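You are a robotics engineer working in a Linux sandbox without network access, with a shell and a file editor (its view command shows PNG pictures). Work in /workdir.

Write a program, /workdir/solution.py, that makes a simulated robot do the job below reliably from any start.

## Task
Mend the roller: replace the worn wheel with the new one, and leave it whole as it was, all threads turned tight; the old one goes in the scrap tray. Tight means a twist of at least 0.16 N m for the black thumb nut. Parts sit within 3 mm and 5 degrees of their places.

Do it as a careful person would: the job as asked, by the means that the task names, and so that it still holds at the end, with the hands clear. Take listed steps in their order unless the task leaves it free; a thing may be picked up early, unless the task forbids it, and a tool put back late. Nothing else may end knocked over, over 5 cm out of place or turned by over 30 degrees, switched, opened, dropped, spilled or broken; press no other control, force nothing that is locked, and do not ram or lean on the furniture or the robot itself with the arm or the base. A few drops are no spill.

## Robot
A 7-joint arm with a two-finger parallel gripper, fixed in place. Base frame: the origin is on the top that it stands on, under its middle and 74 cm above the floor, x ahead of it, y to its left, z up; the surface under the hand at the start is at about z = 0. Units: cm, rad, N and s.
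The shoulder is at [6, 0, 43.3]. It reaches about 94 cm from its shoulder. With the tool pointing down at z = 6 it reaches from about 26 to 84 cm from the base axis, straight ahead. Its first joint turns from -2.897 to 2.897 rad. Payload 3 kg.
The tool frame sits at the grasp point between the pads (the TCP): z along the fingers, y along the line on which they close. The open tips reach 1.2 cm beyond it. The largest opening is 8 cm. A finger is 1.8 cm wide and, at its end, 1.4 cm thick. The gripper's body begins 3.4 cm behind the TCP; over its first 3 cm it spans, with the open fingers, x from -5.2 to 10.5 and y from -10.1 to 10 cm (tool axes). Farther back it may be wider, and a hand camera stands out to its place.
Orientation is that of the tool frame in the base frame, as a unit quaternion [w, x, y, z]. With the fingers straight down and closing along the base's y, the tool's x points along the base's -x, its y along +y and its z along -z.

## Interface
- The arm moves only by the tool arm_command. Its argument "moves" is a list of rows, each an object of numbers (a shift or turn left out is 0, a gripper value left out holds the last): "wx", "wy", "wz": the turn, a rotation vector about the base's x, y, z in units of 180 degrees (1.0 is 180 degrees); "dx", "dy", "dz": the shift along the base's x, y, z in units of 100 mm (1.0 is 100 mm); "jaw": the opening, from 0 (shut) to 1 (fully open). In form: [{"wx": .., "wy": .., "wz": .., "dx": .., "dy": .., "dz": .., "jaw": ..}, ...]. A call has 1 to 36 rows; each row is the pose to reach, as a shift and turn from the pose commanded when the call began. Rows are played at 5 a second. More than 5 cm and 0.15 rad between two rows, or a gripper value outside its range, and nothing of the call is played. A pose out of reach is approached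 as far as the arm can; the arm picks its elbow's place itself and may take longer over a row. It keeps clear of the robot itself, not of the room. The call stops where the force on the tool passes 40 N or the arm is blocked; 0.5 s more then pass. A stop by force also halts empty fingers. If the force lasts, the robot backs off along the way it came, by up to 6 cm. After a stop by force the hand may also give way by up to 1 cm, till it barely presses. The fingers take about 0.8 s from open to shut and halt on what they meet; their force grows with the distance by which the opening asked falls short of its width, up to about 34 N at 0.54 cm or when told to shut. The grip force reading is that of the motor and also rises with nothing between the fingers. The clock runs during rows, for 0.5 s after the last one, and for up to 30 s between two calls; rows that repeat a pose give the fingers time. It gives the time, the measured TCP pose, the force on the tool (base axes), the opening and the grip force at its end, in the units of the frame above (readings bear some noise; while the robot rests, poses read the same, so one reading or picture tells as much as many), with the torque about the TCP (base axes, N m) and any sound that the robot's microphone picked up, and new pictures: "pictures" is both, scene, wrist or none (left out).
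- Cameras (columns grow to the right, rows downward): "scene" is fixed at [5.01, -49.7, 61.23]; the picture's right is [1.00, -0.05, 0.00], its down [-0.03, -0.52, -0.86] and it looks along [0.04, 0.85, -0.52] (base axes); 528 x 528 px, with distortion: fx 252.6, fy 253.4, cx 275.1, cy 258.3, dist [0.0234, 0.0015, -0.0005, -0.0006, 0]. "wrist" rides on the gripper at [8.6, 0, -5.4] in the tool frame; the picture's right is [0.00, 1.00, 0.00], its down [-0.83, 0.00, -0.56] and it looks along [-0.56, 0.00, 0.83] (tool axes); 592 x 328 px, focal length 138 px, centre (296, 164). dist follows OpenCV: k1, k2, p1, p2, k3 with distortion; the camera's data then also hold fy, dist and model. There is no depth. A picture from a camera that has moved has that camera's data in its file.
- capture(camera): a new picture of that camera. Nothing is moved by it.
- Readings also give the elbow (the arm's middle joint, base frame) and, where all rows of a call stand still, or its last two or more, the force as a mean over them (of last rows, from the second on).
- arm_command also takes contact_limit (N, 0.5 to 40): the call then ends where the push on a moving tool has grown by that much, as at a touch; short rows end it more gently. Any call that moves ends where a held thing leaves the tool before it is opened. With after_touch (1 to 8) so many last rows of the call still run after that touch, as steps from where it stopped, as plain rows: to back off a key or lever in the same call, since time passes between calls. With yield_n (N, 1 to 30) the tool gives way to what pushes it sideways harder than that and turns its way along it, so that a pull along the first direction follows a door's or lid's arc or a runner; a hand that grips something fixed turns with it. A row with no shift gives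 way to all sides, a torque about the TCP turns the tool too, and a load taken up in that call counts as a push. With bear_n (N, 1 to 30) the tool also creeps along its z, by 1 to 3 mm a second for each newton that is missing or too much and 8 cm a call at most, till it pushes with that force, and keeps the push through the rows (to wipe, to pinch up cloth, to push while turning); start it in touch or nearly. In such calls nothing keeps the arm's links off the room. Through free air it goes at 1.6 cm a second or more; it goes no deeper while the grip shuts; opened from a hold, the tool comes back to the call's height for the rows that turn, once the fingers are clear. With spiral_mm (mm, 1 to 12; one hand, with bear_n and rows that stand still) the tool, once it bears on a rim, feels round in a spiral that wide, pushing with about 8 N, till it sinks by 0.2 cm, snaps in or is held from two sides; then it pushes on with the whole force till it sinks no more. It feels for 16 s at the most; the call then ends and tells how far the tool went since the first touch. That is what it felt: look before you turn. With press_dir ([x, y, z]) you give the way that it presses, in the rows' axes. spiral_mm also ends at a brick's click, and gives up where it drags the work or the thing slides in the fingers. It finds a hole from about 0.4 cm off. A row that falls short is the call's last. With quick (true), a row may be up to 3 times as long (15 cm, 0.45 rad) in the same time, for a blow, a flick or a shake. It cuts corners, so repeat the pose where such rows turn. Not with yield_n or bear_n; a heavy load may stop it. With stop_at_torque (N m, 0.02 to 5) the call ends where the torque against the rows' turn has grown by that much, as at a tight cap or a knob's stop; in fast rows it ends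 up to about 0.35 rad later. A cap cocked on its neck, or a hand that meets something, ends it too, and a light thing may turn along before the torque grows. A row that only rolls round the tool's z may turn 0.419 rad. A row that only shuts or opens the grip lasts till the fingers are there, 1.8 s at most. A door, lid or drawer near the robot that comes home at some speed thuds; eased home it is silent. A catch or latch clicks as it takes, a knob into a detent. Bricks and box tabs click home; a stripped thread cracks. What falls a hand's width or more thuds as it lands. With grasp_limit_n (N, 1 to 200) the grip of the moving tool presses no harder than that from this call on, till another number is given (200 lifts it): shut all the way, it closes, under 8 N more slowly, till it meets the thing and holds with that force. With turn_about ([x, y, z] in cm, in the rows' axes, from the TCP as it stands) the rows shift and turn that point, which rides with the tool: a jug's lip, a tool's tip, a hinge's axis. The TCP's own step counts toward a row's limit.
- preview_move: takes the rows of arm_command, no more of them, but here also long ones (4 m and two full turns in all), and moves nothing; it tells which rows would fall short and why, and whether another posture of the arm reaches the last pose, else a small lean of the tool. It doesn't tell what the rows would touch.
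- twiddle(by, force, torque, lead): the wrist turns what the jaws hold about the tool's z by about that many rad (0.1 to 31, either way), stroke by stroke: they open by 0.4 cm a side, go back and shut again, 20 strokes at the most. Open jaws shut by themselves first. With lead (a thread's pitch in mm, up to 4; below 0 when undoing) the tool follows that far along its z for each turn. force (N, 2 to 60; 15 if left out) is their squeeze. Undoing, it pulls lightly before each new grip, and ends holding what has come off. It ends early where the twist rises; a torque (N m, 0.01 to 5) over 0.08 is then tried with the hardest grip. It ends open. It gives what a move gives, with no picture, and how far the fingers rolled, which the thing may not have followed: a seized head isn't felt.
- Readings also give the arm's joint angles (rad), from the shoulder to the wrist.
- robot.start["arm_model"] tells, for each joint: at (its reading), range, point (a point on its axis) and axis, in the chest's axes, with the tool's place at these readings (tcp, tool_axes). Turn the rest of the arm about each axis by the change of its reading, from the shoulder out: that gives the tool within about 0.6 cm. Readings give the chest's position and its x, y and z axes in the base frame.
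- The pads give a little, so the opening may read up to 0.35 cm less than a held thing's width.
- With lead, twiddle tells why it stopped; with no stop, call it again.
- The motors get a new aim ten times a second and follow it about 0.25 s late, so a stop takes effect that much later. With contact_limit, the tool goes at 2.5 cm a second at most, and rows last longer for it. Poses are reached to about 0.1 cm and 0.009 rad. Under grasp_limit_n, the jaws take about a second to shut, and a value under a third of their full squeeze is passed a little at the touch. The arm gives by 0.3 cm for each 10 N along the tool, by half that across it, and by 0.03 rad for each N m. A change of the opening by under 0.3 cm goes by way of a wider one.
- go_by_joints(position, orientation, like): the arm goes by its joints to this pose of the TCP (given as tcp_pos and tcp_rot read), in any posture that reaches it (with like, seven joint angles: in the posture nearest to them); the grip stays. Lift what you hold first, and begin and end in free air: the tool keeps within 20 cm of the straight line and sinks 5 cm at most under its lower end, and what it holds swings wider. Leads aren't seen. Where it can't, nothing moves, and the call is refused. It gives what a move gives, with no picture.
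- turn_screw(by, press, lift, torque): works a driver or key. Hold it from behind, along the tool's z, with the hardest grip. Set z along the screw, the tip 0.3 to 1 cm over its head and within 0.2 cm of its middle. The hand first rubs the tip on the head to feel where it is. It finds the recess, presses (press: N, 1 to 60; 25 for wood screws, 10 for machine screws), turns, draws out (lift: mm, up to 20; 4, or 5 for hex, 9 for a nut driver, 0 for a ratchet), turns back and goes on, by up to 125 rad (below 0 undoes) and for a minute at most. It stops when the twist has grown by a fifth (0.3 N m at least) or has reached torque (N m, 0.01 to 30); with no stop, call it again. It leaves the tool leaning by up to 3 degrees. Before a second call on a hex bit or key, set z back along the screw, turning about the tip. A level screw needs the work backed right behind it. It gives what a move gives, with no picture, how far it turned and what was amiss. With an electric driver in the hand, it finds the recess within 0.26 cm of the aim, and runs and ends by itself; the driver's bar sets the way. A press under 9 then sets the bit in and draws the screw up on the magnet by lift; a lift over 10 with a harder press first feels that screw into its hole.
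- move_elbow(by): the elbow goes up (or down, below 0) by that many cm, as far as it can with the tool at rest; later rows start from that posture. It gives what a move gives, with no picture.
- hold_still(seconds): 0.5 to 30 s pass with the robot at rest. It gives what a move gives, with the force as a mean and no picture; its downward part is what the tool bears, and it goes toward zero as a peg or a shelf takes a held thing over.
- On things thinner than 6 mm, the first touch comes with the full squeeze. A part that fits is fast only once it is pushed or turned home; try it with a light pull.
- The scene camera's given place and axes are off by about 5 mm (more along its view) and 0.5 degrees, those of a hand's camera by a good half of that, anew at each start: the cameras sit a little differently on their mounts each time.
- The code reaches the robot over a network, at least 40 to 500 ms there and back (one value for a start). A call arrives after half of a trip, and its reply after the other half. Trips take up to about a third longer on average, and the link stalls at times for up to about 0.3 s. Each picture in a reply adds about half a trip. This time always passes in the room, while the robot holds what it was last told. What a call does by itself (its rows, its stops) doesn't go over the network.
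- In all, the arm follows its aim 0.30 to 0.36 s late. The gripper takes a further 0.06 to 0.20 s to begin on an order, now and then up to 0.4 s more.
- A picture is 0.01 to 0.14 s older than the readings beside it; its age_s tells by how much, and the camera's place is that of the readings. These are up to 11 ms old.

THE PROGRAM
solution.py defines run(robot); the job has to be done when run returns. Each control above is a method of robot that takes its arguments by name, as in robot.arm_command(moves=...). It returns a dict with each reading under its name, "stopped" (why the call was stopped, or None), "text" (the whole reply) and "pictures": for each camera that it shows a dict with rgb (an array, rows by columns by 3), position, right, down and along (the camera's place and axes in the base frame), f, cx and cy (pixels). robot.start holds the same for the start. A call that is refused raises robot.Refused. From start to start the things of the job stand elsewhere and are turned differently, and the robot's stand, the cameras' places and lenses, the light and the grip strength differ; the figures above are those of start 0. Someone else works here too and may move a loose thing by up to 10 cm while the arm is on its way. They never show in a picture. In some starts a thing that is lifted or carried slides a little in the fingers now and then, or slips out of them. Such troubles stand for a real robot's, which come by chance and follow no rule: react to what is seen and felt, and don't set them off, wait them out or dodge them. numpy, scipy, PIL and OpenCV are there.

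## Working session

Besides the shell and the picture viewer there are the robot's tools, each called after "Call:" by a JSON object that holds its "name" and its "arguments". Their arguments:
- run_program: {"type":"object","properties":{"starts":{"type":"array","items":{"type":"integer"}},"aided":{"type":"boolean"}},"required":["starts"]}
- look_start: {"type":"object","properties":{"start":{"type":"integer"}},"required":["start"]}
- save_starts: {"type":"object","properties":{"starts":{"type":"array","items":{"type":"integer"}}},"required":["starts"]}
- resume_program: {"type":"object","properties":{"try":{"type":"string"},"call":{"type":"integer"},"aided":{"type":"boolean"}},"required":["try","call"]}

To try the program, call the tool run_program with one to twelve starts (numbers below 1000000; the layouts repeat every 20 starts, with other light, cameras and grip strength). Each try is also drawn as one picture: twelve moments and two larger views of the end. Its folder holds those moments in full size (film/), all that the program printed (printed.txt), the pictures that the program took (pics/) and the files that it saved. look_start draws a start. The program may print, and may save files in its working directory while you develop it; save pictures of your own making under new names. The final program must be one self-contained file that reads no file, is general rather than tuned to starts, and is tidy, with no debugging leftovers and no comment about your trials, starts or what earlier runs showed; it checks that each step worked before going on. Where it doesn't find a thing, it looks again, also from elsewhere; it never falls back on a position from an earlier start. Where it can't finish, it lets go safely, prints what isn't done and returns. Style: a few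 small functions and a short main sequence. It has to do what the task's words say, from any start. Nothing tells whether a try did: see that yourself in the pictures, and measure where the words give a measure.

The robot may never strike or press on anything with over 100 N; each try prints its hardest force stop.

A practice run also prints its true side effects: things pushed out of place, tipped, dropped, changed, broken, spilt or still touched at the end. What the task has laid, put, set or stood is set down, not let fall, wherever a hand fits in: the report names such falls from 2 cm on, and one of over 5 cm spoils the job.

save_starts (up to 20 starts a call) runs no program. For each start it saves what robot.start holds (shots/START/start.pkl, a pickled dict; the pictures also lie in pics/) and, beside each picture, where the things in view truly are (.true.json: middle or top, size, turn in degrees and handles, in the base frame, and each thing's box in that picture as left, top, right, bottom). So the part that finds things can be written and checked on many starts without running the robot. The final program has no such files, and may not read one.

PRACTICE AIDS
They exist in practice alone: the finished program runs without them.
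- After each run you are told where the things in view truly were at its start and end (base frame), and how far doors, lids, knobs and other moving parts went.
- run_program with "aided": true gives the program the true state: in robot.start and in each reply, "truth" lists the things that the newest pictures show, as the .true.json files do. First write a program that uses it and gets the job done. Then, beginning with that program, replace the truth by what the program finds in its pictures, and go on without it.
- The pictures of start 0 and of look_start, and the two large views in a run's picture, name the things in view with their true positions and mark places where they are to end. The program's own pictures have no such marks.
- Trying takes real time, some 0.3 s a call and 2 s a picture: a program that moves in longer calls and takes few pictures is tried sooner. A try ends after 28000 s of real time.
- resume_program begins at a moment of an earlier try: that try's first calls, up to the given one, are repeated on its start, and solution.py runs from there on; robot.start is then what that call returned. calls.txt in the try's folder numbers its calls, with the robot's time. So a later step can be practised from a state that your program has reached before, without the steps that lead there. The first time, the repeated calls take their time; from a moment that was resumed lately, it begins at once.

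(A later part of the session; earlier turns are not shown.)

Call:
{"name": "run_program", "arguments": {"starts": [2390,3491,4592,5693,6794,7895,8996,10097,21100,32202,43305,54409], "aided": false}}

```text
start 2390: the program ran to its end; ended at 755 s after 189 calls; force stops 0; side effects: none; picture: runs/032_start2390/film.png
truly, at the start (base frame, cm): new wheel middle [68.5, 25.7, 1.9], turned 68.0 degrees; brass collar middle [53.6, 21.3, 10.2], turned -135.0 degrees; black thumb nut middle [53.6, 21.3, 11.6], turned -135.0 degrees; worn wheel middle [53.6, 21.3, 8.3], turned -135.0 degrees; scrap tray top [46.5, 7.2, 0.4], turned -135.0 degrees; scrap tray middle [46.5, 7.2, 1.5], turned -135.0 degrees; roller leaflet middle [70.9, 3.4, 13.3], turned -134.0 degrees; bypass diode middle [31.0, -1.9, 1.5], turned -135.0 degrees
truly, at the end (base frame, cm): new wheel middle [53.6, 21.3, 8.3], turned 84.0 degrees; brass collar middle [53.6, 21.3, 10.2], turned -123.0 degrees; black thumb nut middle [53.6, 21.3, 11.6], turned 30.0 degrees; worn wheel middle [46.5, 7.3, 1.7], turned -148.0 degrees; scrap tray top [46.5, 7.2, 0.4], turned -135.0 degrees; scrap tray middle [46.5, 7.2, 1.5], turned -135.0 degrees; roller leaflet middle [70.9, 3.4, 13.3], turned -134.0 degrees; bypass diode middle [31.0, -1.9, 1.5], turned -135.0 degrees; brass terminal block middle [26.0, 7.2, 0.5], turned -132.0 degrees; white breather vent middle [31.5, -8.9, 1.5], turned -135.0 degrees; bypass diode middle [27.8, -5.2, 1.5], turned 45.0 degrees; diode board middle [29.6, -6.9, 0.6], turned -135.0 degrees; brass terminal block middle [22.5, 3.7, 0.5], turned -137.0 degrees; bypass diode middle [24.5, -8.4, 1.5], turned -135.0 degrees; roller parts board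 middle [59.4, 31.4, 1.0], turned -121.0 degrees; brass terminal block middle [19.0, 0.1, 0.5], turned -135.0 degrees
Done: the new wheel is on, the nut is tight and the worn wheel is in the scrap tray.

start 3491: the program ran to its end; ended at 700 s after 160 calls; force stops 0; side effects: none; picture: runs/032_start3491/film.png
truly, at the start (base frame, cm): new wheel middle [63.0, -23.7, 2.1], turned 17.0 degrees; brass collar middle [53.0, -22.8, 10.2], turned 180.0 degrees; black thumb nut middle [53.0, -22.8, 11.6], turned 180.0 degrees; worn wheel middle [53.0, -22.8, 8.3], turned -180.0 degrees; scrap tray top [38.0, -27.8, 0.4], turned 180.0 degrees; scrap tray middle [38.0, -27.8, 1.5], turned 180.0 degrees; roller leaflet middle [49.1, -47.1, 13.3], turned 180.0 degrees; brass terminal block middle [23.5, -13.3, 0.5], turned -177.0 degrees; roller parts board middle [67.0, -23.4, 1.0], turned 164.0 degrees
truly, at the end (base frame, cm): new wheel middle [53.0, -22.8, 8.3], turned -46.0 degrees; brass collar middle [53.0, -22.8, 10.2], turned -179.0 degrees; black thumb nut middle [53.0, -22.8, 11.6], turned -18.0 degrees; worn wheel middle [38.2, -27.9, 1.7], turned 126.0 degrees; scrap tray top [38.0, -27.8, 0.4], turned -180.0 degrees; scrap tray middle [38.0, -27.8, 1.5], turned -180.0 degrees; roller leaflet middle [49.1, -47.1, 13.3], turned 180.0 degrees; bypass diode middle [20.6, -23.3, 1.5], turned -180.0 degrees; brass terminal block middle [23.5, -13.3, 0.5], turned -177.0 degrees; white breather vent middle [16.0, -28.6, 1.5], turned -180.0 degrees; diode board middle [16.0, -25.8, 0.6], turned -180.0 degrees; roller parts board middle [67.0, -23.4, 1.0], turned 164.0 degrees
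Done: the new wheel is on, the nut is tight and the worn wheel is in the scrap tray.

start 4592: the program ran to its end; ended at 769 s after 192 calls; force stops 0; side effects: none; picture: runs/032_start4592/film.png
truly, at the start (base frame, cm): brass collar middle [32.8, 53.0, 10.2], turned -90.0 degrees; black thumb nut middle [32.8, 53.0, 11.6], turned -90.0 degrees; worn wheel middle [32.8, 53.0, 8.3], turned -90.0 degrees; scrap tray top [37.8, 38.0, 0.4], turned -90.0 degrees; junction box leaflet middle [58.7, -3.0, 13.3], turned -90.0 degrees; white breather vent middle [38.6, 16.0, 1.5], turned -90.0 degrees; bypass diode middle [33.3, 11.4, 1.5], turned -90.0 degrees; bypass diode middle [33.3, 16.0, 1.5], turned 90.0 degrees; diode board middle [35.8, 16.0, 0.6], turned -90.0 degrees; bypass diode middle [33.3, 20.6, 1.5], turned -90.0 degrees; junction box housing middle [32.8, -3.0, 2.1], turned -90.0 degrees; roller leaflet middle [56.1, 45.1, 13.3], turned -89.0 degrees; brass terminal block middle [23.3, 23.5, 0.5], turned -87.0 degrees; scrap tray middle [37.8, 38.0, 1.5], turned -90.0 degrees
truly, at the end (base frame, cm): new wheel middle [32.8, 53.0, 8.3], turned -80.0 degrees; black thumb nut middle [32.8, 53.0, 11.6], turned 93.0 degrees; worn wheel middle [38.1, 38.1, 1.7], turned -148.0 degrees; scrap tray top [37.8, 38.0, 0.4], turned -90.0 degrees; scrap tray middle [37.8, 38.0, 1.5], turned -90.0 degrees; roller leaflet middle [56.1, 45.1, 13.3], turned -89.0 degrees; bypass diode middle [33.3, 20.6, 1.5], turned -90.0 degrees; brass terminal block middle [23.3, 23.5, 0.5], turned -87.0 degrees; bypass diode middle [33.3, 16.0, 1.5], turned 90.0 degrees; white breather vent middle [38.6, 16.0, 1.5], turned -90.0 degrees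; diode board middle [35.8, 16.0, 0.6], turned -90.0 degrees
Setback: the brass collar left the fingers.
Setback: the brass collar is no longer where it lay.
Done: the new wheel is on, the nut is tight and the worn wheel is in the scrap tray.

start 5693: the program ran to its end; ended at 726 s after 163 calls; force stops 0; side effects: none; picture: runs/032_start5693/film.png
truly, at the start (base frame, cm): new wheel middle [40.8, 33.1, 1.3], turned 152.0 degrees; brass collar middle [53.6, 28.4, 10.2], turned -135.0 degrees; black thumb nut middle [53.6, 28.4, 11.6], turned -135.0 degrees; worn wheel middle [53.6, 28.4, 8.3], turned -135.0 degrees; scrap tray top [46.5, 14.3, 0.4], turned -135.0 degrees; brass terminal block middle [26.0, 14.3, 0.5], turned -132.0 degrees; scrap tray middle [46.5, 14.3, 1.5], turned -135.0 degrees; roller parts board middle [62.8, 39.0, 1.0], turned -135.0 degrees; brass terminal block middle [22.5, 10.7, 0.5], turned -137.0 degrees
truly, at the end (base frame, cm): new wheel middle [53.6, 28.4, 8.3], turned -174.0 degrees; brass collar middle [53.6, 28.4, 10.2], turned -135.0 degrees; black thumb nut middle [53.6, 28.4, 11.6], turned 27.0 degrees; worn wheel middle [46.7, 14.3, 1.7], turned 169.0 degrees; scrap tray top [46.5, 14.2, 0.4], turned -135.0 degrees; scrap tray middle [46.5, 14.2, 1.5], turned -135.0 degrees; bypass diode middle [31.0, 5.2, 1.5], turned -135.0 degrees; roller leaflet middle [70.2, 12.0, 13.3], turned -134.0 degrees; brass terminal block middle [26.0, 14.3, 0.5], turned -132.0 degrees; bypass diode middle [27.8, 1.9, 1.5], turned 45.0 degrees; white breather vent middle [31.5, -1.8, 1.5], turned -135.0 degrees; diode board middle [29.6, 0.1, 0.6], turned -135.0 degrees; roller parts board middle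 [62.8, 39.0, 1.0], turned -135.0 degrees
Done: the new wheel is on, the nut is tight and the worn wheel is in the scrap tray.

start 6794: the program ran to its end; ended at 714 s after 163 calls; force stops 0; side effects: none; picture: runs/032_start6794/film.png
truly, at the start (base frame, cm): new wheel middle [37.8, 15.2, 1.3], turned 69.0 degrees; brass collar middle [53.6, 21.3, 10.2], turned -135.0 degrees; black thumb nut middle [53.6, 21.3, 11.6], turned -135.0 degrees; worn wheel middle [53.6, 21.3, 8.3], turned -135.0 degrees; scrap tray top [46.5, 7.2, 0.4], turned -135.0 degrees; roller parts board middle [62.8, 31.9, 1.0], turned -135.0 degrees; scrap tray middle [46.5, 7.2, 1.5], turned -135.0 degrees
truly, at the end (base frame, cm): new wheel middle [53.6, 21.3, 8.3], turned 114.0 degrees; brass collar middle [53.6, 21.3, 10.2], turned -135.0 degrees; black thumb nut middle [53.6, 21.3, 11.6], turned 30.0 degrees; worn wheel middle [46.5, 7.2, 1.7], turned -88.0 degrees; scrap tray top [46.5, 7.2, 0.4], turned -135.0 degrees; scrap tray middle [46.5, 7.2, 1.5], turned -135.0 degrees; bypass diode middle [31.0, -1.9, 1.5], turned -135.0 degrees; roller leaflet middle [74.8, 8.3, 13.3], turned -133.0 degrees; white breather vent middle [31.5, -8.9, 1.5], turned -135.0 degrees; brass terminal block middle [26.0, 7.2, 0.5], turned -132.0 degrees; bypass diode middle [27.8, -5.2, 1.5], turned 45.0 degrees; diode board middle [29.6, -6.9, 0.6], turned -135.0 degrees; brass terminal block middle [22.5, 3.7, 0.5], turned -137.0 degrees; bypass diode middle [24.5, -8.4, 1.5], turned -135.0 degrees; brass terminal block middle [19.0, 0.1, 0.5], turned -135.0 degrees; roller parts board middle [62.8, 31.9, 1.0], turned -135.0 degrees
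Done: the new wheel is on, the nut is tight and the worn wheel is in the scrap tray.

start 7895: the program ran to its end; ended at 794 s after 190 calls; force stops 0; side effects: none; picture: runs/032_start7895/film.png
truly, at the start (base frame, cm): new wheel middle [69.1, -22.7, 1.8], turned 38.0 degrees; brass collar middle [63.0, -27.8, 10.2], turned 180.0 degrees; black thumb nut middle [63.0, -27.8, 11.6], turned 180.0 degrees; worn wheel middle [63.0, -27.8, 8.3], turned -180.0 degrees; scrap tray top [48.0, -32.8, 0.4], turned 180.0 degrees; brass terminal block middle [33.5, -18.3, 0.5], turned -177.0 degrees
truly, at the end (base frame, cm): new wheel middle [63.0, -27.8, 8.3], turned 23.0 degrees; brass collar middle [63.0, -27.8, 10.2], turned -171.0 degrees; black thumb nut middle [63.0, -27.8, 11.6], turned -15.0 degrees; worn wheel middle [48.1, -33.1, 1.7], turned 109.0 degrees; scrap tray top [48.0, -32.8, 0.4], turned 180.0 degrees; scrap tray middle [48.0, -32.8, 1.5], turned 180.0 degrees; bypass diode middle [30.6, -28.3, 1.5], turned -180.0 degrees; roller leaflet middle [60.5, -51.5, 13.3], turned 179.0 degrees; brass terminal block middle [33.5, -18.3, 0.5], turned -177.0 degrees; bypass diode middle [26.0, -28.3, 1.5], turned 0.0 degrees; white breather vent middle [26.0, -33.6, 1.5], turned -180.0 degrees; diode board middle [26.0, -30.8, 0.6], turned -180.0 degrees; roller parts board middle [77.0, -26.8, 1.0], turned -180.0 degrees
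Done: the new wheel is on, the nut is tight and the worn wheel is in the scrap tray.

start 8996: the program ran to its end; ended at 831 s after 208 calls; force stops 0; side effects: none; picture: runs/032_start8996/film.png
truly, at the start (base frame, cm): new wheel middle [57.0, 39.0, 1.8], turned -34.0 degrees; brass collar middle [53.6, 28.4, 10.2], turned -135.0 degrees; black thumb nut middle [53.6, 28.4, 11.6], turned -135.0 degrees; worn wheel middle [53.6, 28.4, 8.3], turned -135.0 degrees; scrap tray top [46.5, 14.3, 0.4], turned -135.0 degrees; scrap tray middle [46.5, 14.3, 1.5], turned -135.0 degrees; brass terminal block middle [26.0, 14.3, 0.5], turned -132.0 degrees; bypass diode middle [31.0, 5.2, 1.5], turned -135.0 degrees; brass terminal block middle [22.5, 10.7, 0.5], turned -137.0 degrees; roller leaflet middle [74.9, 15.9, 13.3], turned -138.0 degrees
truly, at the end (base frame, cm): new wheel middle [53.6, 28.4, 8.3], turned -4.0 degrees; brass collar middle [53.6, 28.4, 10.2], turned 172.0 degrees; black thumb nut middle [53.6, 28.4, 11.6], turned 23.0 degrees; worn wheel middle [46.6, 14.4, 1.7], turned -161.0 degrees; scrap tray top [46.5, 14.3, 0.4], turned -135.0 degrees; scrap tray middle [46.5, 14.3, 1.5], turned -135.0 degrees; bypass diode middle [31.0, 5.2, 1.5], turned -135.0 degrees; brass terminal block middle [26.0, 14.3, 0.5], turned -132.0 degrees; white breather vent middle [31.5, -1.8, 1.5], turned -135.0 degrees; diode board middle [29.6, 0.1, 0.6], turned -135.0 degrees; roller leaflet middle [74.9, 15.9, 13.3], turned -138.0 degrees; brass terminal block middle [22.5, 10.7, 0.5], turned -137.0 degrees; roller parts board middle [64.6, 38.4, 1.0], turned -138.0 degrees
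Setback: the brass collar left the fingers.
Done: the new wheel is on, the nut is tight and the worn wheel is in the scrap tray.

start 10097: the program ran to its end; ended at 815 s after 225 calls; force stops 0; side effects: none; picture: runs/032_start10097/film.png
truly, at the start (base frame, cm): new wheel middle [63.1, 42.0, 2.1], turned 21.0 degrees; brass collar middle [64.2, 24.9, 10.2], turned -135.0 degrees; black thumb nut middle [64.2, 24.9, 11.6], turned -135.0 degrees; worn wheel middle [64.2, 24.9, 8.3], turned -135.0 degrees; scrap tray top [57.1, 10.7, 0.4], turned -135.0 degrees; white breather vent middle [42.1, -5.4, 1.5], turned -135.0 degrees; junction box leaflet middle [42.9, -33.0, 13.3], turned -135.0 degrees; bypass diode middle [38.4, -1.6, 1.5], turned 45.0 degrees; bypass diode middle [35.1, -4.9, 1.5], turned -135.0 degrees; diode board middle [40.2, -3.4, 0.6], turned -135.0 degrees; bypass diode middle [41.6, 1.6, 1.5], turned -135.0 degrees; junction box housing middle [24.6, -14.7, 2.1], turned -135.0 degrees; brass terminal block middle [29.6, 3.7, 0.5], turned -135.0 degrees; brass terminal block middle [33.1, 7.2, 0.5], turned -137.0 degrees; brass terminal block middle [26.0, 0.1, 0.5], turned -131.0 degrees; brass terminal block middle [36.6, 10.7, 0.5], turned -132.0 degrees
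truly, at the end (base frame, cm): new wheel middle [64.2, 24.9, 8.3], turned -6.0 degrees; black thumb nut middle [64.2, 24.9, 11.6], turned 30.0 degrees; worn wheel middle [57.3, 10.8, 1.7], turned -141.0 degrees; scrap tray top [57.2, 10.7, 0.4], turned -135.0 degrees; scrap tray middle [57.2, 10.7, 1.5], turned -135.0 degrees; bypass diode middle [41.6, 1.6, 1.5], turned -135.0 degrees; roller leaflet middle [84.8, 11.4, 13.3], turned -131.0 degrees; white breather vent middle [42.1, -5.4, 1.5], turned -135.0 degrees; brass terminal block middle [36.6, 10.7, 0.5], turned -132.0 degrees; bypass diode middle [38.4, -1.6, 1.5], turned 45.0 degrees; diode board middle [40.2, -3.4, 0.6], turned -135.0 degrees; brass terminal block middle [33.1, 7.2, 0.5], turned -137.0 degrees; brass terminal block middle [29.6, 3.7, 0.5], turned -135.0 degrees
Setback: the brass collar left the fingers.
Setback: the brass collar left the fingers.
Done: the new wheel is on, the nut is tight and the worn wheel is in the scrap tray.

start 21100: the program ran to its end; ended at 708 s after 161 calls; force stops 0; side effects: none; picture: runs/032_start21100/film.png
truly, at the start (base frame, cm): new wheel middle [48.2, 23.3, 1.9], turned 1.0 degrees; brass collar middle [53.6, 21.3, 10.2], turned -135.0 degrees; black thumb nut middle [53.6, 21.3, 11.6], turned -135.0 degrees; worn wheel middle [53.6, 21.3, 8.3], turned -135.0 degrees; scrap tray top [46.5, 7.2, 0.4], turned -135.0 degrees
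truly, at the end (base frame, cm): new wheel middle [53.6, 21.3, 8.3], turned 57.0 degrees; brass collar middle [53.6, 21.3, 10.2], turned -135.0 degrees; black thumb nut middle [53.6, 21.3, 11.6], turned 31.0 degrees; worn wheel middle [46.6, 7.3, 1.7], turned -148.0 degrees; scrap tray top [46.5, 7.2, 0.4], turned -135.0 degrees; scrap tray middle [46.5, 7.2, 1.5], turned -135.0 degrees; bypass diode middle [31.0, -1.9, 1.5], turned -135.0 degrees; roller leaflet middle [72.3, 5.7, 13.3], turned -136.0 degrees; brass terminal block middle [26.0, 7.2, 0.5], turned -132.0 degrees; bypass diode middle [27.8, -5.2, 1.5], turned 45.0 degrees; white breather vent middle [31.5, -8.9, 1.5], turned -135.0 degrees; diode board middle [29.6, -6.9, 0.6], turned -135.0 degrees; brass terminal block middle [22.5, 3.7, 0.5], turned -137.0 degrees; roller parts board middle [62.8, 31.9, 1.0], turned -135.0 degrees
Done: the new wheel is on, the nut is tight and the worn wheel is in the scrap tray.

start 32202: the program ran to its end; ended at 837 s after 209 calls; force stops 0; side effects: none; picture: runs/032_start32202/film.png
truly, at the start (base frame, cm): new wheel middle [70.7, 36.3, 2.1], turned 7.0 degrees; brass collar middle [64.2, 24.9, 10.2], turned -135.0 degrees; black thumb nut middle [64.2, 24.9, 11.6], turned -135.0 degrees; worn wheel middle [64.2, 24.9, 8.3], turned -135.0 degrees; scrap tray top [57.1, 10.7, 0.4], turned -135.0 degrees; junction box leaflet middle [42.9, -33.0, 13.3], turned -135.0 degrees; white breather vent middle [42.1, -5.4, 1.5], turned -135.0 degrees; bypass diode middle [35.1, -4.9, 1.5], turned -135.0 degrees; bypass diode middle [38.4, -1.6, 1.5], turned 45.0 degrees; diode board middle [40.2, -3.4, 0.6], turned -135.0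 degrees; bypass diode middle [41.6, 1.6, 1.5], turned -135.0 degrees; junction box housing middle [24.6, -14.7, 2.1], turned -135.0 degrees; brass terminal block middle [29.6, 3.7, 0.5], turned -135.0 degrees; brass terminal block middle [26.0, 0.1, 0.5], turned -131.0 degrees; brass terminal block middle [33.1, 7.2, 0.5], turned -137.0 degrees
truly, at the end (base frame, cm): new wheel middle [64.2, 24.8, 8.3], turned -29.0 degrees; brass collar middle [64.2, 24.9, 10.2], turned 139.0 degrees; black thumb nut middle [64.2, 24.9, 11.6], turned 36.0 degrees; worn wheel middle [57.4, 10.7, 1.7], turned 155.0 degrees; scrap tray top [57.1, 10.7, 0.4], turned -135.0 degrees; scrap tray middle [57.1, 10.7, 1.5], turned -135.0 degrees; bypass diode middle [41.6, 1.6, 1.5], turned -135.0 degrees; roller leaflet middle [78.7, 6.3, 13.3], turned -135.0 degrees; brass terminal block middle [36.6, 10.7, 0.5], turned -132.0 degrees; bypass diode middle [38.4, -1.6, 1.5], turned 45.0 degrees; white breather vent middle [42.1, -5.4, 1.5], turned -135.0 degrees; brass terminal block middle [33.1, 7.2, 0.5], turned -137.0 degrees; diode board middle [40.2, -3.4, 0.6], turned -135.0 degrees; bypass diode middle [35.1, -4.9, 1.5], turned -135.0 degrees; brass terminal block middle [29.6, 3.7, 0.5], turned -135.0 degrees; roller parts board middle [75.2, 34.8, 1.0], turned -152.0 degrees
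Setback: the brass collar left the fingers.
Done: the new wheel is on, the nut is tight and the worn wheel is in the scrap tray.

start 43305: the program ran to its end; ended at 773 s after 216 calls; force stops 0; side effects: none; picture: runs/032_start43305/film.png
truly, at the start (base frame, cm): new wheel middle [77.0, 39.3, 1.8], turned 167.0 degrees; brass collar middle [64.2, 24.9, 10.2], turned -135.0 degrees; black thumb nut middle [64.2, 24.9, 11.6], turned -135.0 degrees; worn wheel middle [64.2, 24.9, 8.3], turned -135.0 degrees; scrap tray top [57.1, 10.7, 0.4], turned -135.0 degrees; bypass diode middle [41.6, 1.6, 1.5], turned -135.0 degrees; white breather vent middle [42.1, -5.4, 1.5], turned -135.0 degrees; bypass diode middle [38.4, -1.6, 1.5], turned 45.0 degrees; scrap tray middle [57.1, 10.7, 1.5], turned -135.0 degrees; diode board middle [40.2, -3.4, 0.6], turned -135.0 degrees; bypass diode middle [35.1, -4.9, 1.5], turned -135.0 degrees; brass terminal block middle [36.6, 10.7, 0.5], turned -132.0 degrees; brass terminal block middle [33.1, 7.2, 0.5], turned -137.0 degrees; roller leaflet middle [80.0, 6.7, 13.3], turned -131.0 degrees; brass terminal block middle [29.6, 3.7, 0.5], turned -135.0 degrees
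truly, at the end (base frame, cm): new wheel middle [64.2, 24.9, 8.3], turned -95.0 degrees; brass collar middle [64.2, 24.9, 10.2], turned -135.0 degrees; black thumb nut middle [64.2, 24.9, 11.6], turned 20.0 degrees; worn wheel middle [57.1, 10.8, 1.7], turned 125.0 degrees; scrap tray top [57.1, 10.7, 0.4], turned -135.0 degrees; scrap tray middle [57.1, 10.7, 1.5], turned -135.0 degrees; roller leaflet middle [80.0, 6.7, 13.3], turned -131.0 degrees; bypass diode middle [41.6, 1.6, 1.5], turned -135.0 degrees; brass terminal block middle [36.6, 10.7, 0.5], turned -132.0 degrees; bypass diode middle [38.4, -1.6, 1.5], turned 45.0 degrees; white breather vent middle [42.1, -5.4, 1.5], turned -135.0 degrees; diode board middle [40.2, -3.4, 0.6], turned -135.0 degrees; brass terminal block middle [33.1, 7.2, 0.5], turned -137.0 degrees; roller parts board middle [68.7, 35.9, 1.0], turned -104.0 degrees
Done: the new wheel is on, the nut is tight and the worn wheel is in the scrap tray.

start 54409: the program ran to its end; ended at 750 s after 174 calls; force stops 0; side effects: none; picture: runs/032_start54409/film.png
truly, at the start (base frame, cm): new wheel middle [67.0, 44.4, 2.1], turned -69.0 degrees; brass collar middle [67.7, 28.4, 10.2], turned -135.0 degrees; black thumb nut middle [67.7, 28.4, 11.6], turned -135.0 degrees; worn wheel middle [67.7, 28.4, 8.3], turned -135.0 degrees; scrap tray top [60.7, 14.3, 0.4], turned -135.0 degrees; white breather vent middle [45.7, -1.8, 1.5], turned -135.0 degrees; bypass diode middle [41.9, 1.9, 1.5], turned 45.0 degrees; bypass diode middle [38.7, -1.4, 1.5], turned -135.0 degrees; bypass diode middle [45.2, 5.2, 1.5], turned -135.0 degrees; diode board middle [43.7, 0.1, 0.6], turned -135.0 degrees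; junction box leaflet middle [46.4, -29.5, 13.3], turned -135.0 degrees; junction box housing middle [28.1, -11.2, 2.1], turned -135.0 degrees; brass terminal block middle [33.1, 7.2, 0.5], turned -135.0 degrees; brass terminal block middle [36.6, 10.7, 0.5], turned -137.0 degrees; brass terminal block middle [29.6, 3.7, 0.5], turned -131.0 degrees; brass terminal block middle [40.2, 14.3, 0.5], turned -132.0 degrees
truly, at the end (base frame, cm): new wheel middle [67.8, 28.4, 8.3], turned -49.0 degrees; brass collar middle [67.7, 28.4, 10.2], turned -134.0 degrees; black thumb nut middle [67.7, 28.4, 11.6], turned 31.0 degrees; worn wheel middle [60.9, 14.3, 1.7], turned -160.0 degrees; scrap tray top [60.7, 14.3, 0.4], turned -135.0 degrees; scrap tray middle [60.7, 14.3, 1.5], turned -135.0 degrees; bypass diode middle [45.2, 5.2, 1.5], turned -135.0 degrees; roller leaflet middle [86.1, 13.5, 13.3], turned -136.0 degrees; brass terminal block middle [40.2, 14.3, 0.5], turned -132.0 degrees; bypass diode middle [41.9, 1.9, 1.5], turned 45.0 degrees; white breather vent middle [45.7, -1.8, 1.5], turned -135.0 degrees; diode board middle [43.7, 0.1, 0.6], turned -135.0 degrees; brass terminal block middle [36.6, 10.7, 0.5], turned -137.0 degrees; bypass diode middle [38.7, -1.4, 1.5], turned -135.0 degrees; brass terminal block middle [33.1, 7.2, 0.5], turned -135.0 degrees; brass terminal block middle [29.6, 3.7, 0.5], turned -131.0 degrees
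Done: the new wheel is on, the nut is tight and the worn wheel is in the scrap tray.
```

```bash
cd /workdir && md5sum solution.py runs/032_start4592/solution.py && for s in 4592 10097; do ls runs/032_start$s/pics | grep png | tail -4 | tr '\n' ' '; echo; tail -14 runs/032_start$s/calls.txt | cut -c1-150; done; python3 - <<'E'
import glob,cv2,numpy as np
rows=[]
for s in (4592,10097):
    f=sorted(glob.glob(f'runs/032_start{s}/pics/*wrist.png'))
    rows.append([cv2.imread(x) for x in f[-8:]])
im=np.vstack([np.hstack([cv2.resize(i[90:270,206:386],None,fx=1.7,fy=1.7) for i in r[k:k+4]]) for r in rows for k in (0,4)])
cv2.imwrite('v/final_collar.png',im)
E
```

```text
e6c957234e578c0da5e9d4876340a393  solution.py
e6c957234e578c0da5e9d4876340a393  runs/032_start4592/solution.py
187_wrist.png 192_wrist.png 214_wrist.png 218_wrist.png 
179 568.2 s arm_command
180 569.9 s arm_command
181 571.4 s arm_command
182 639.0 s twiddle
183 704.7 s twiddle
184 743.2 s twiddle
185 758.9 s twiddle
186 761.0 s arm_command
187 761.1 s capture
188 762.9 s arm_command
189 764.2 s arm_command
190 766.5 s arm_command
191 766.6 s capture
192 769.1 s arm_command
222_wrist.png 227_wrist.png 249_wrist.png 253_wrist.png 
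212 616.6 s arm_command
213 618.4 s arm_command
214 620.1 s arm_command
215 688.9 s twiddle
216 754.6 s twiddle
217 791.3 s twiddle
218 804.7 s twiddle
219 806.8 s arm_command
220 806.9 s capture
221 808.5 s arm_command
222 809.9 s arm_command
223 812.2 s arm_command
224 812.3 s capture
225 814.9 s arm_command
```

View /workdir/v/final_collar.png

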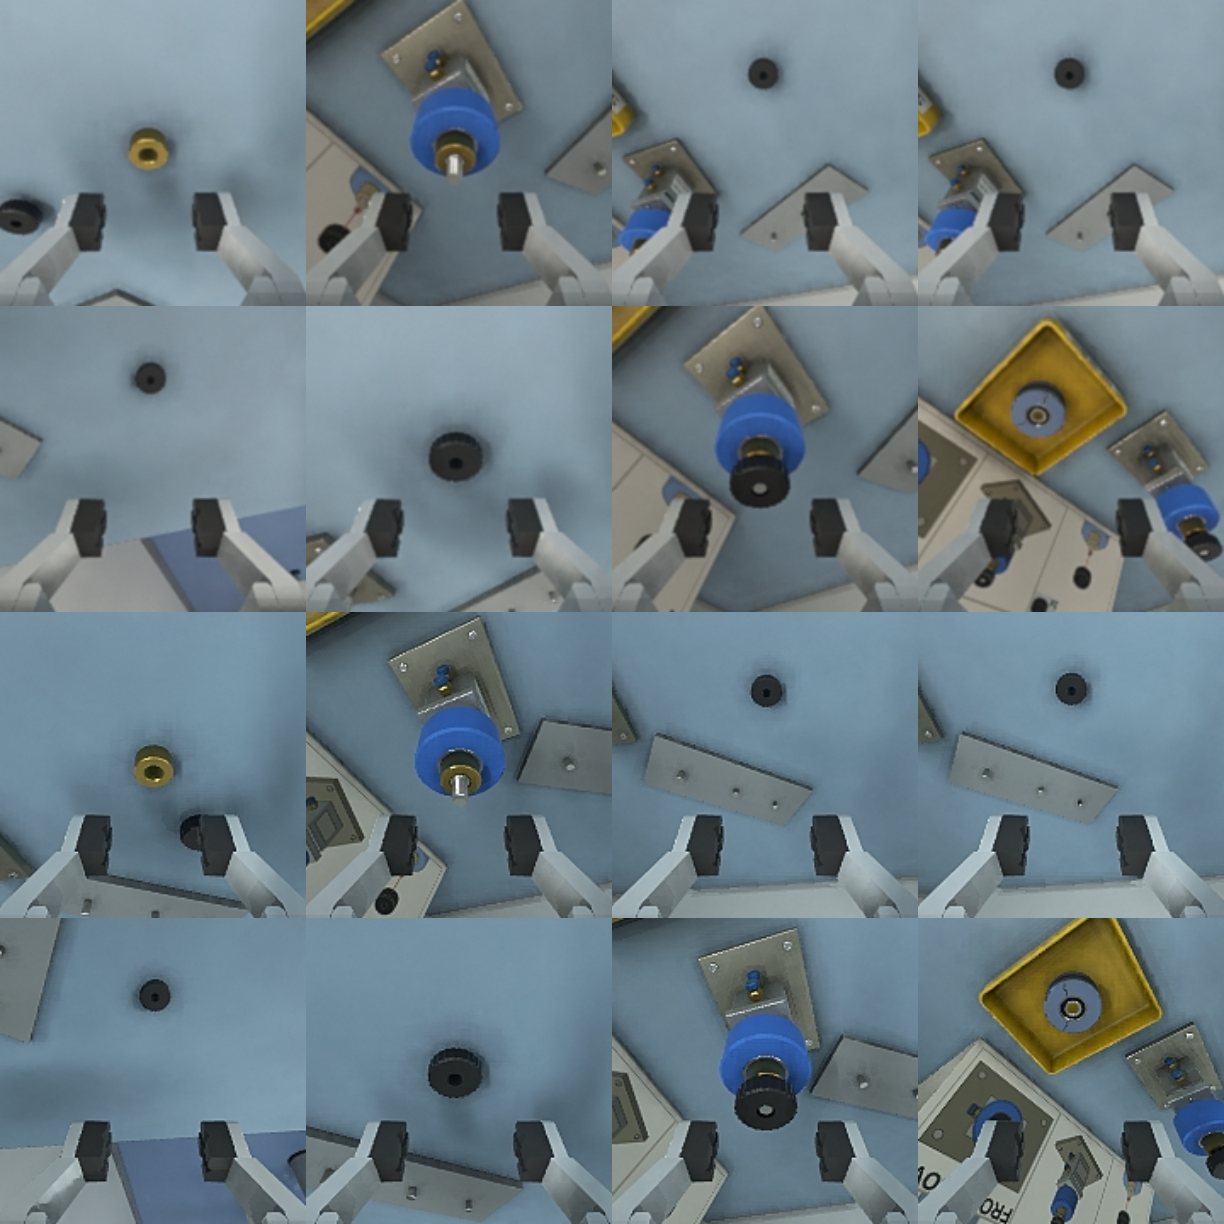

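View /workdir/runs/032_start10097/film.png

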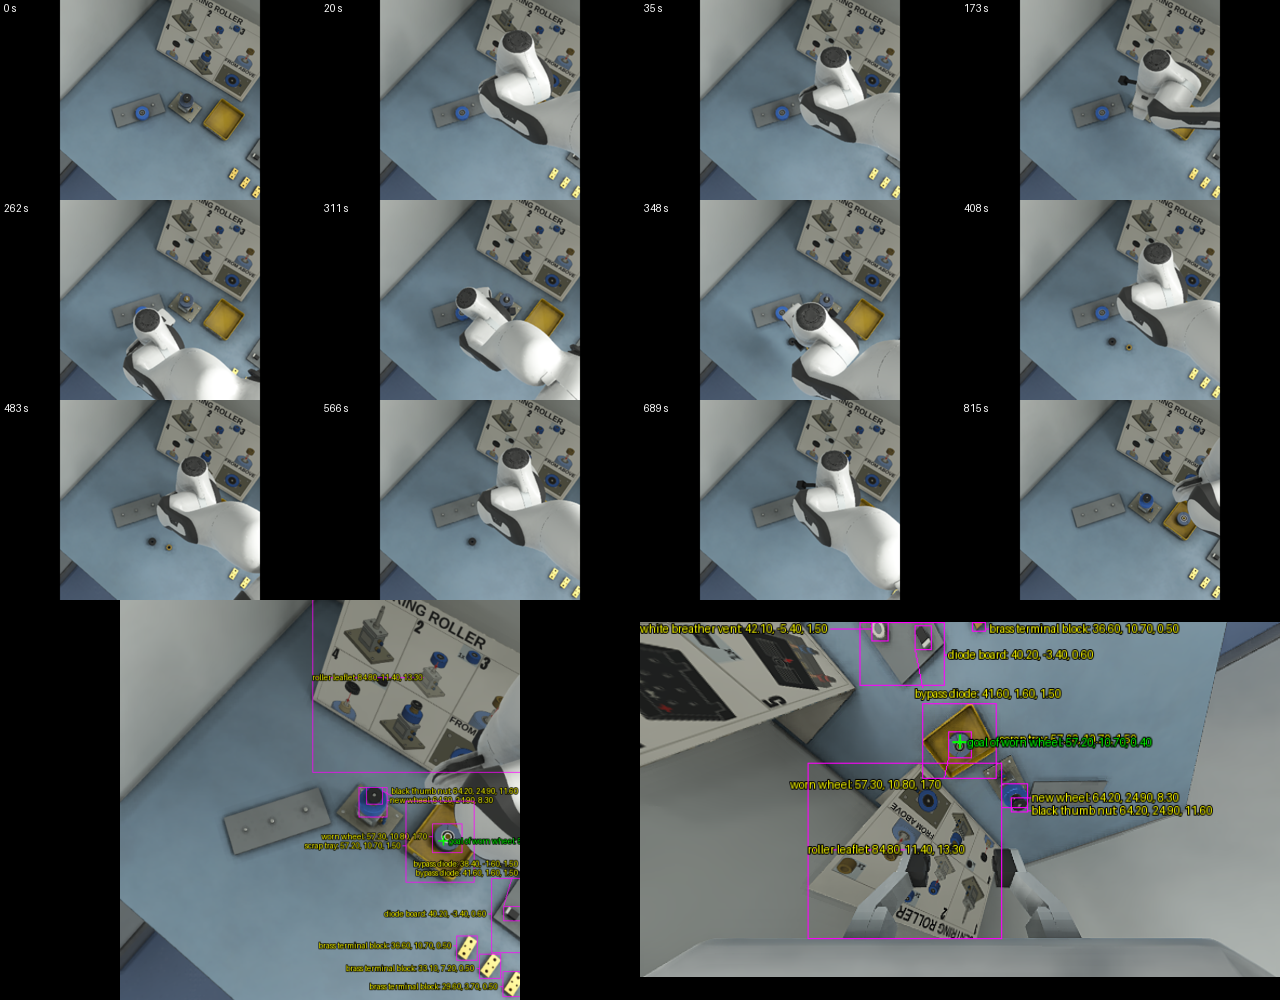

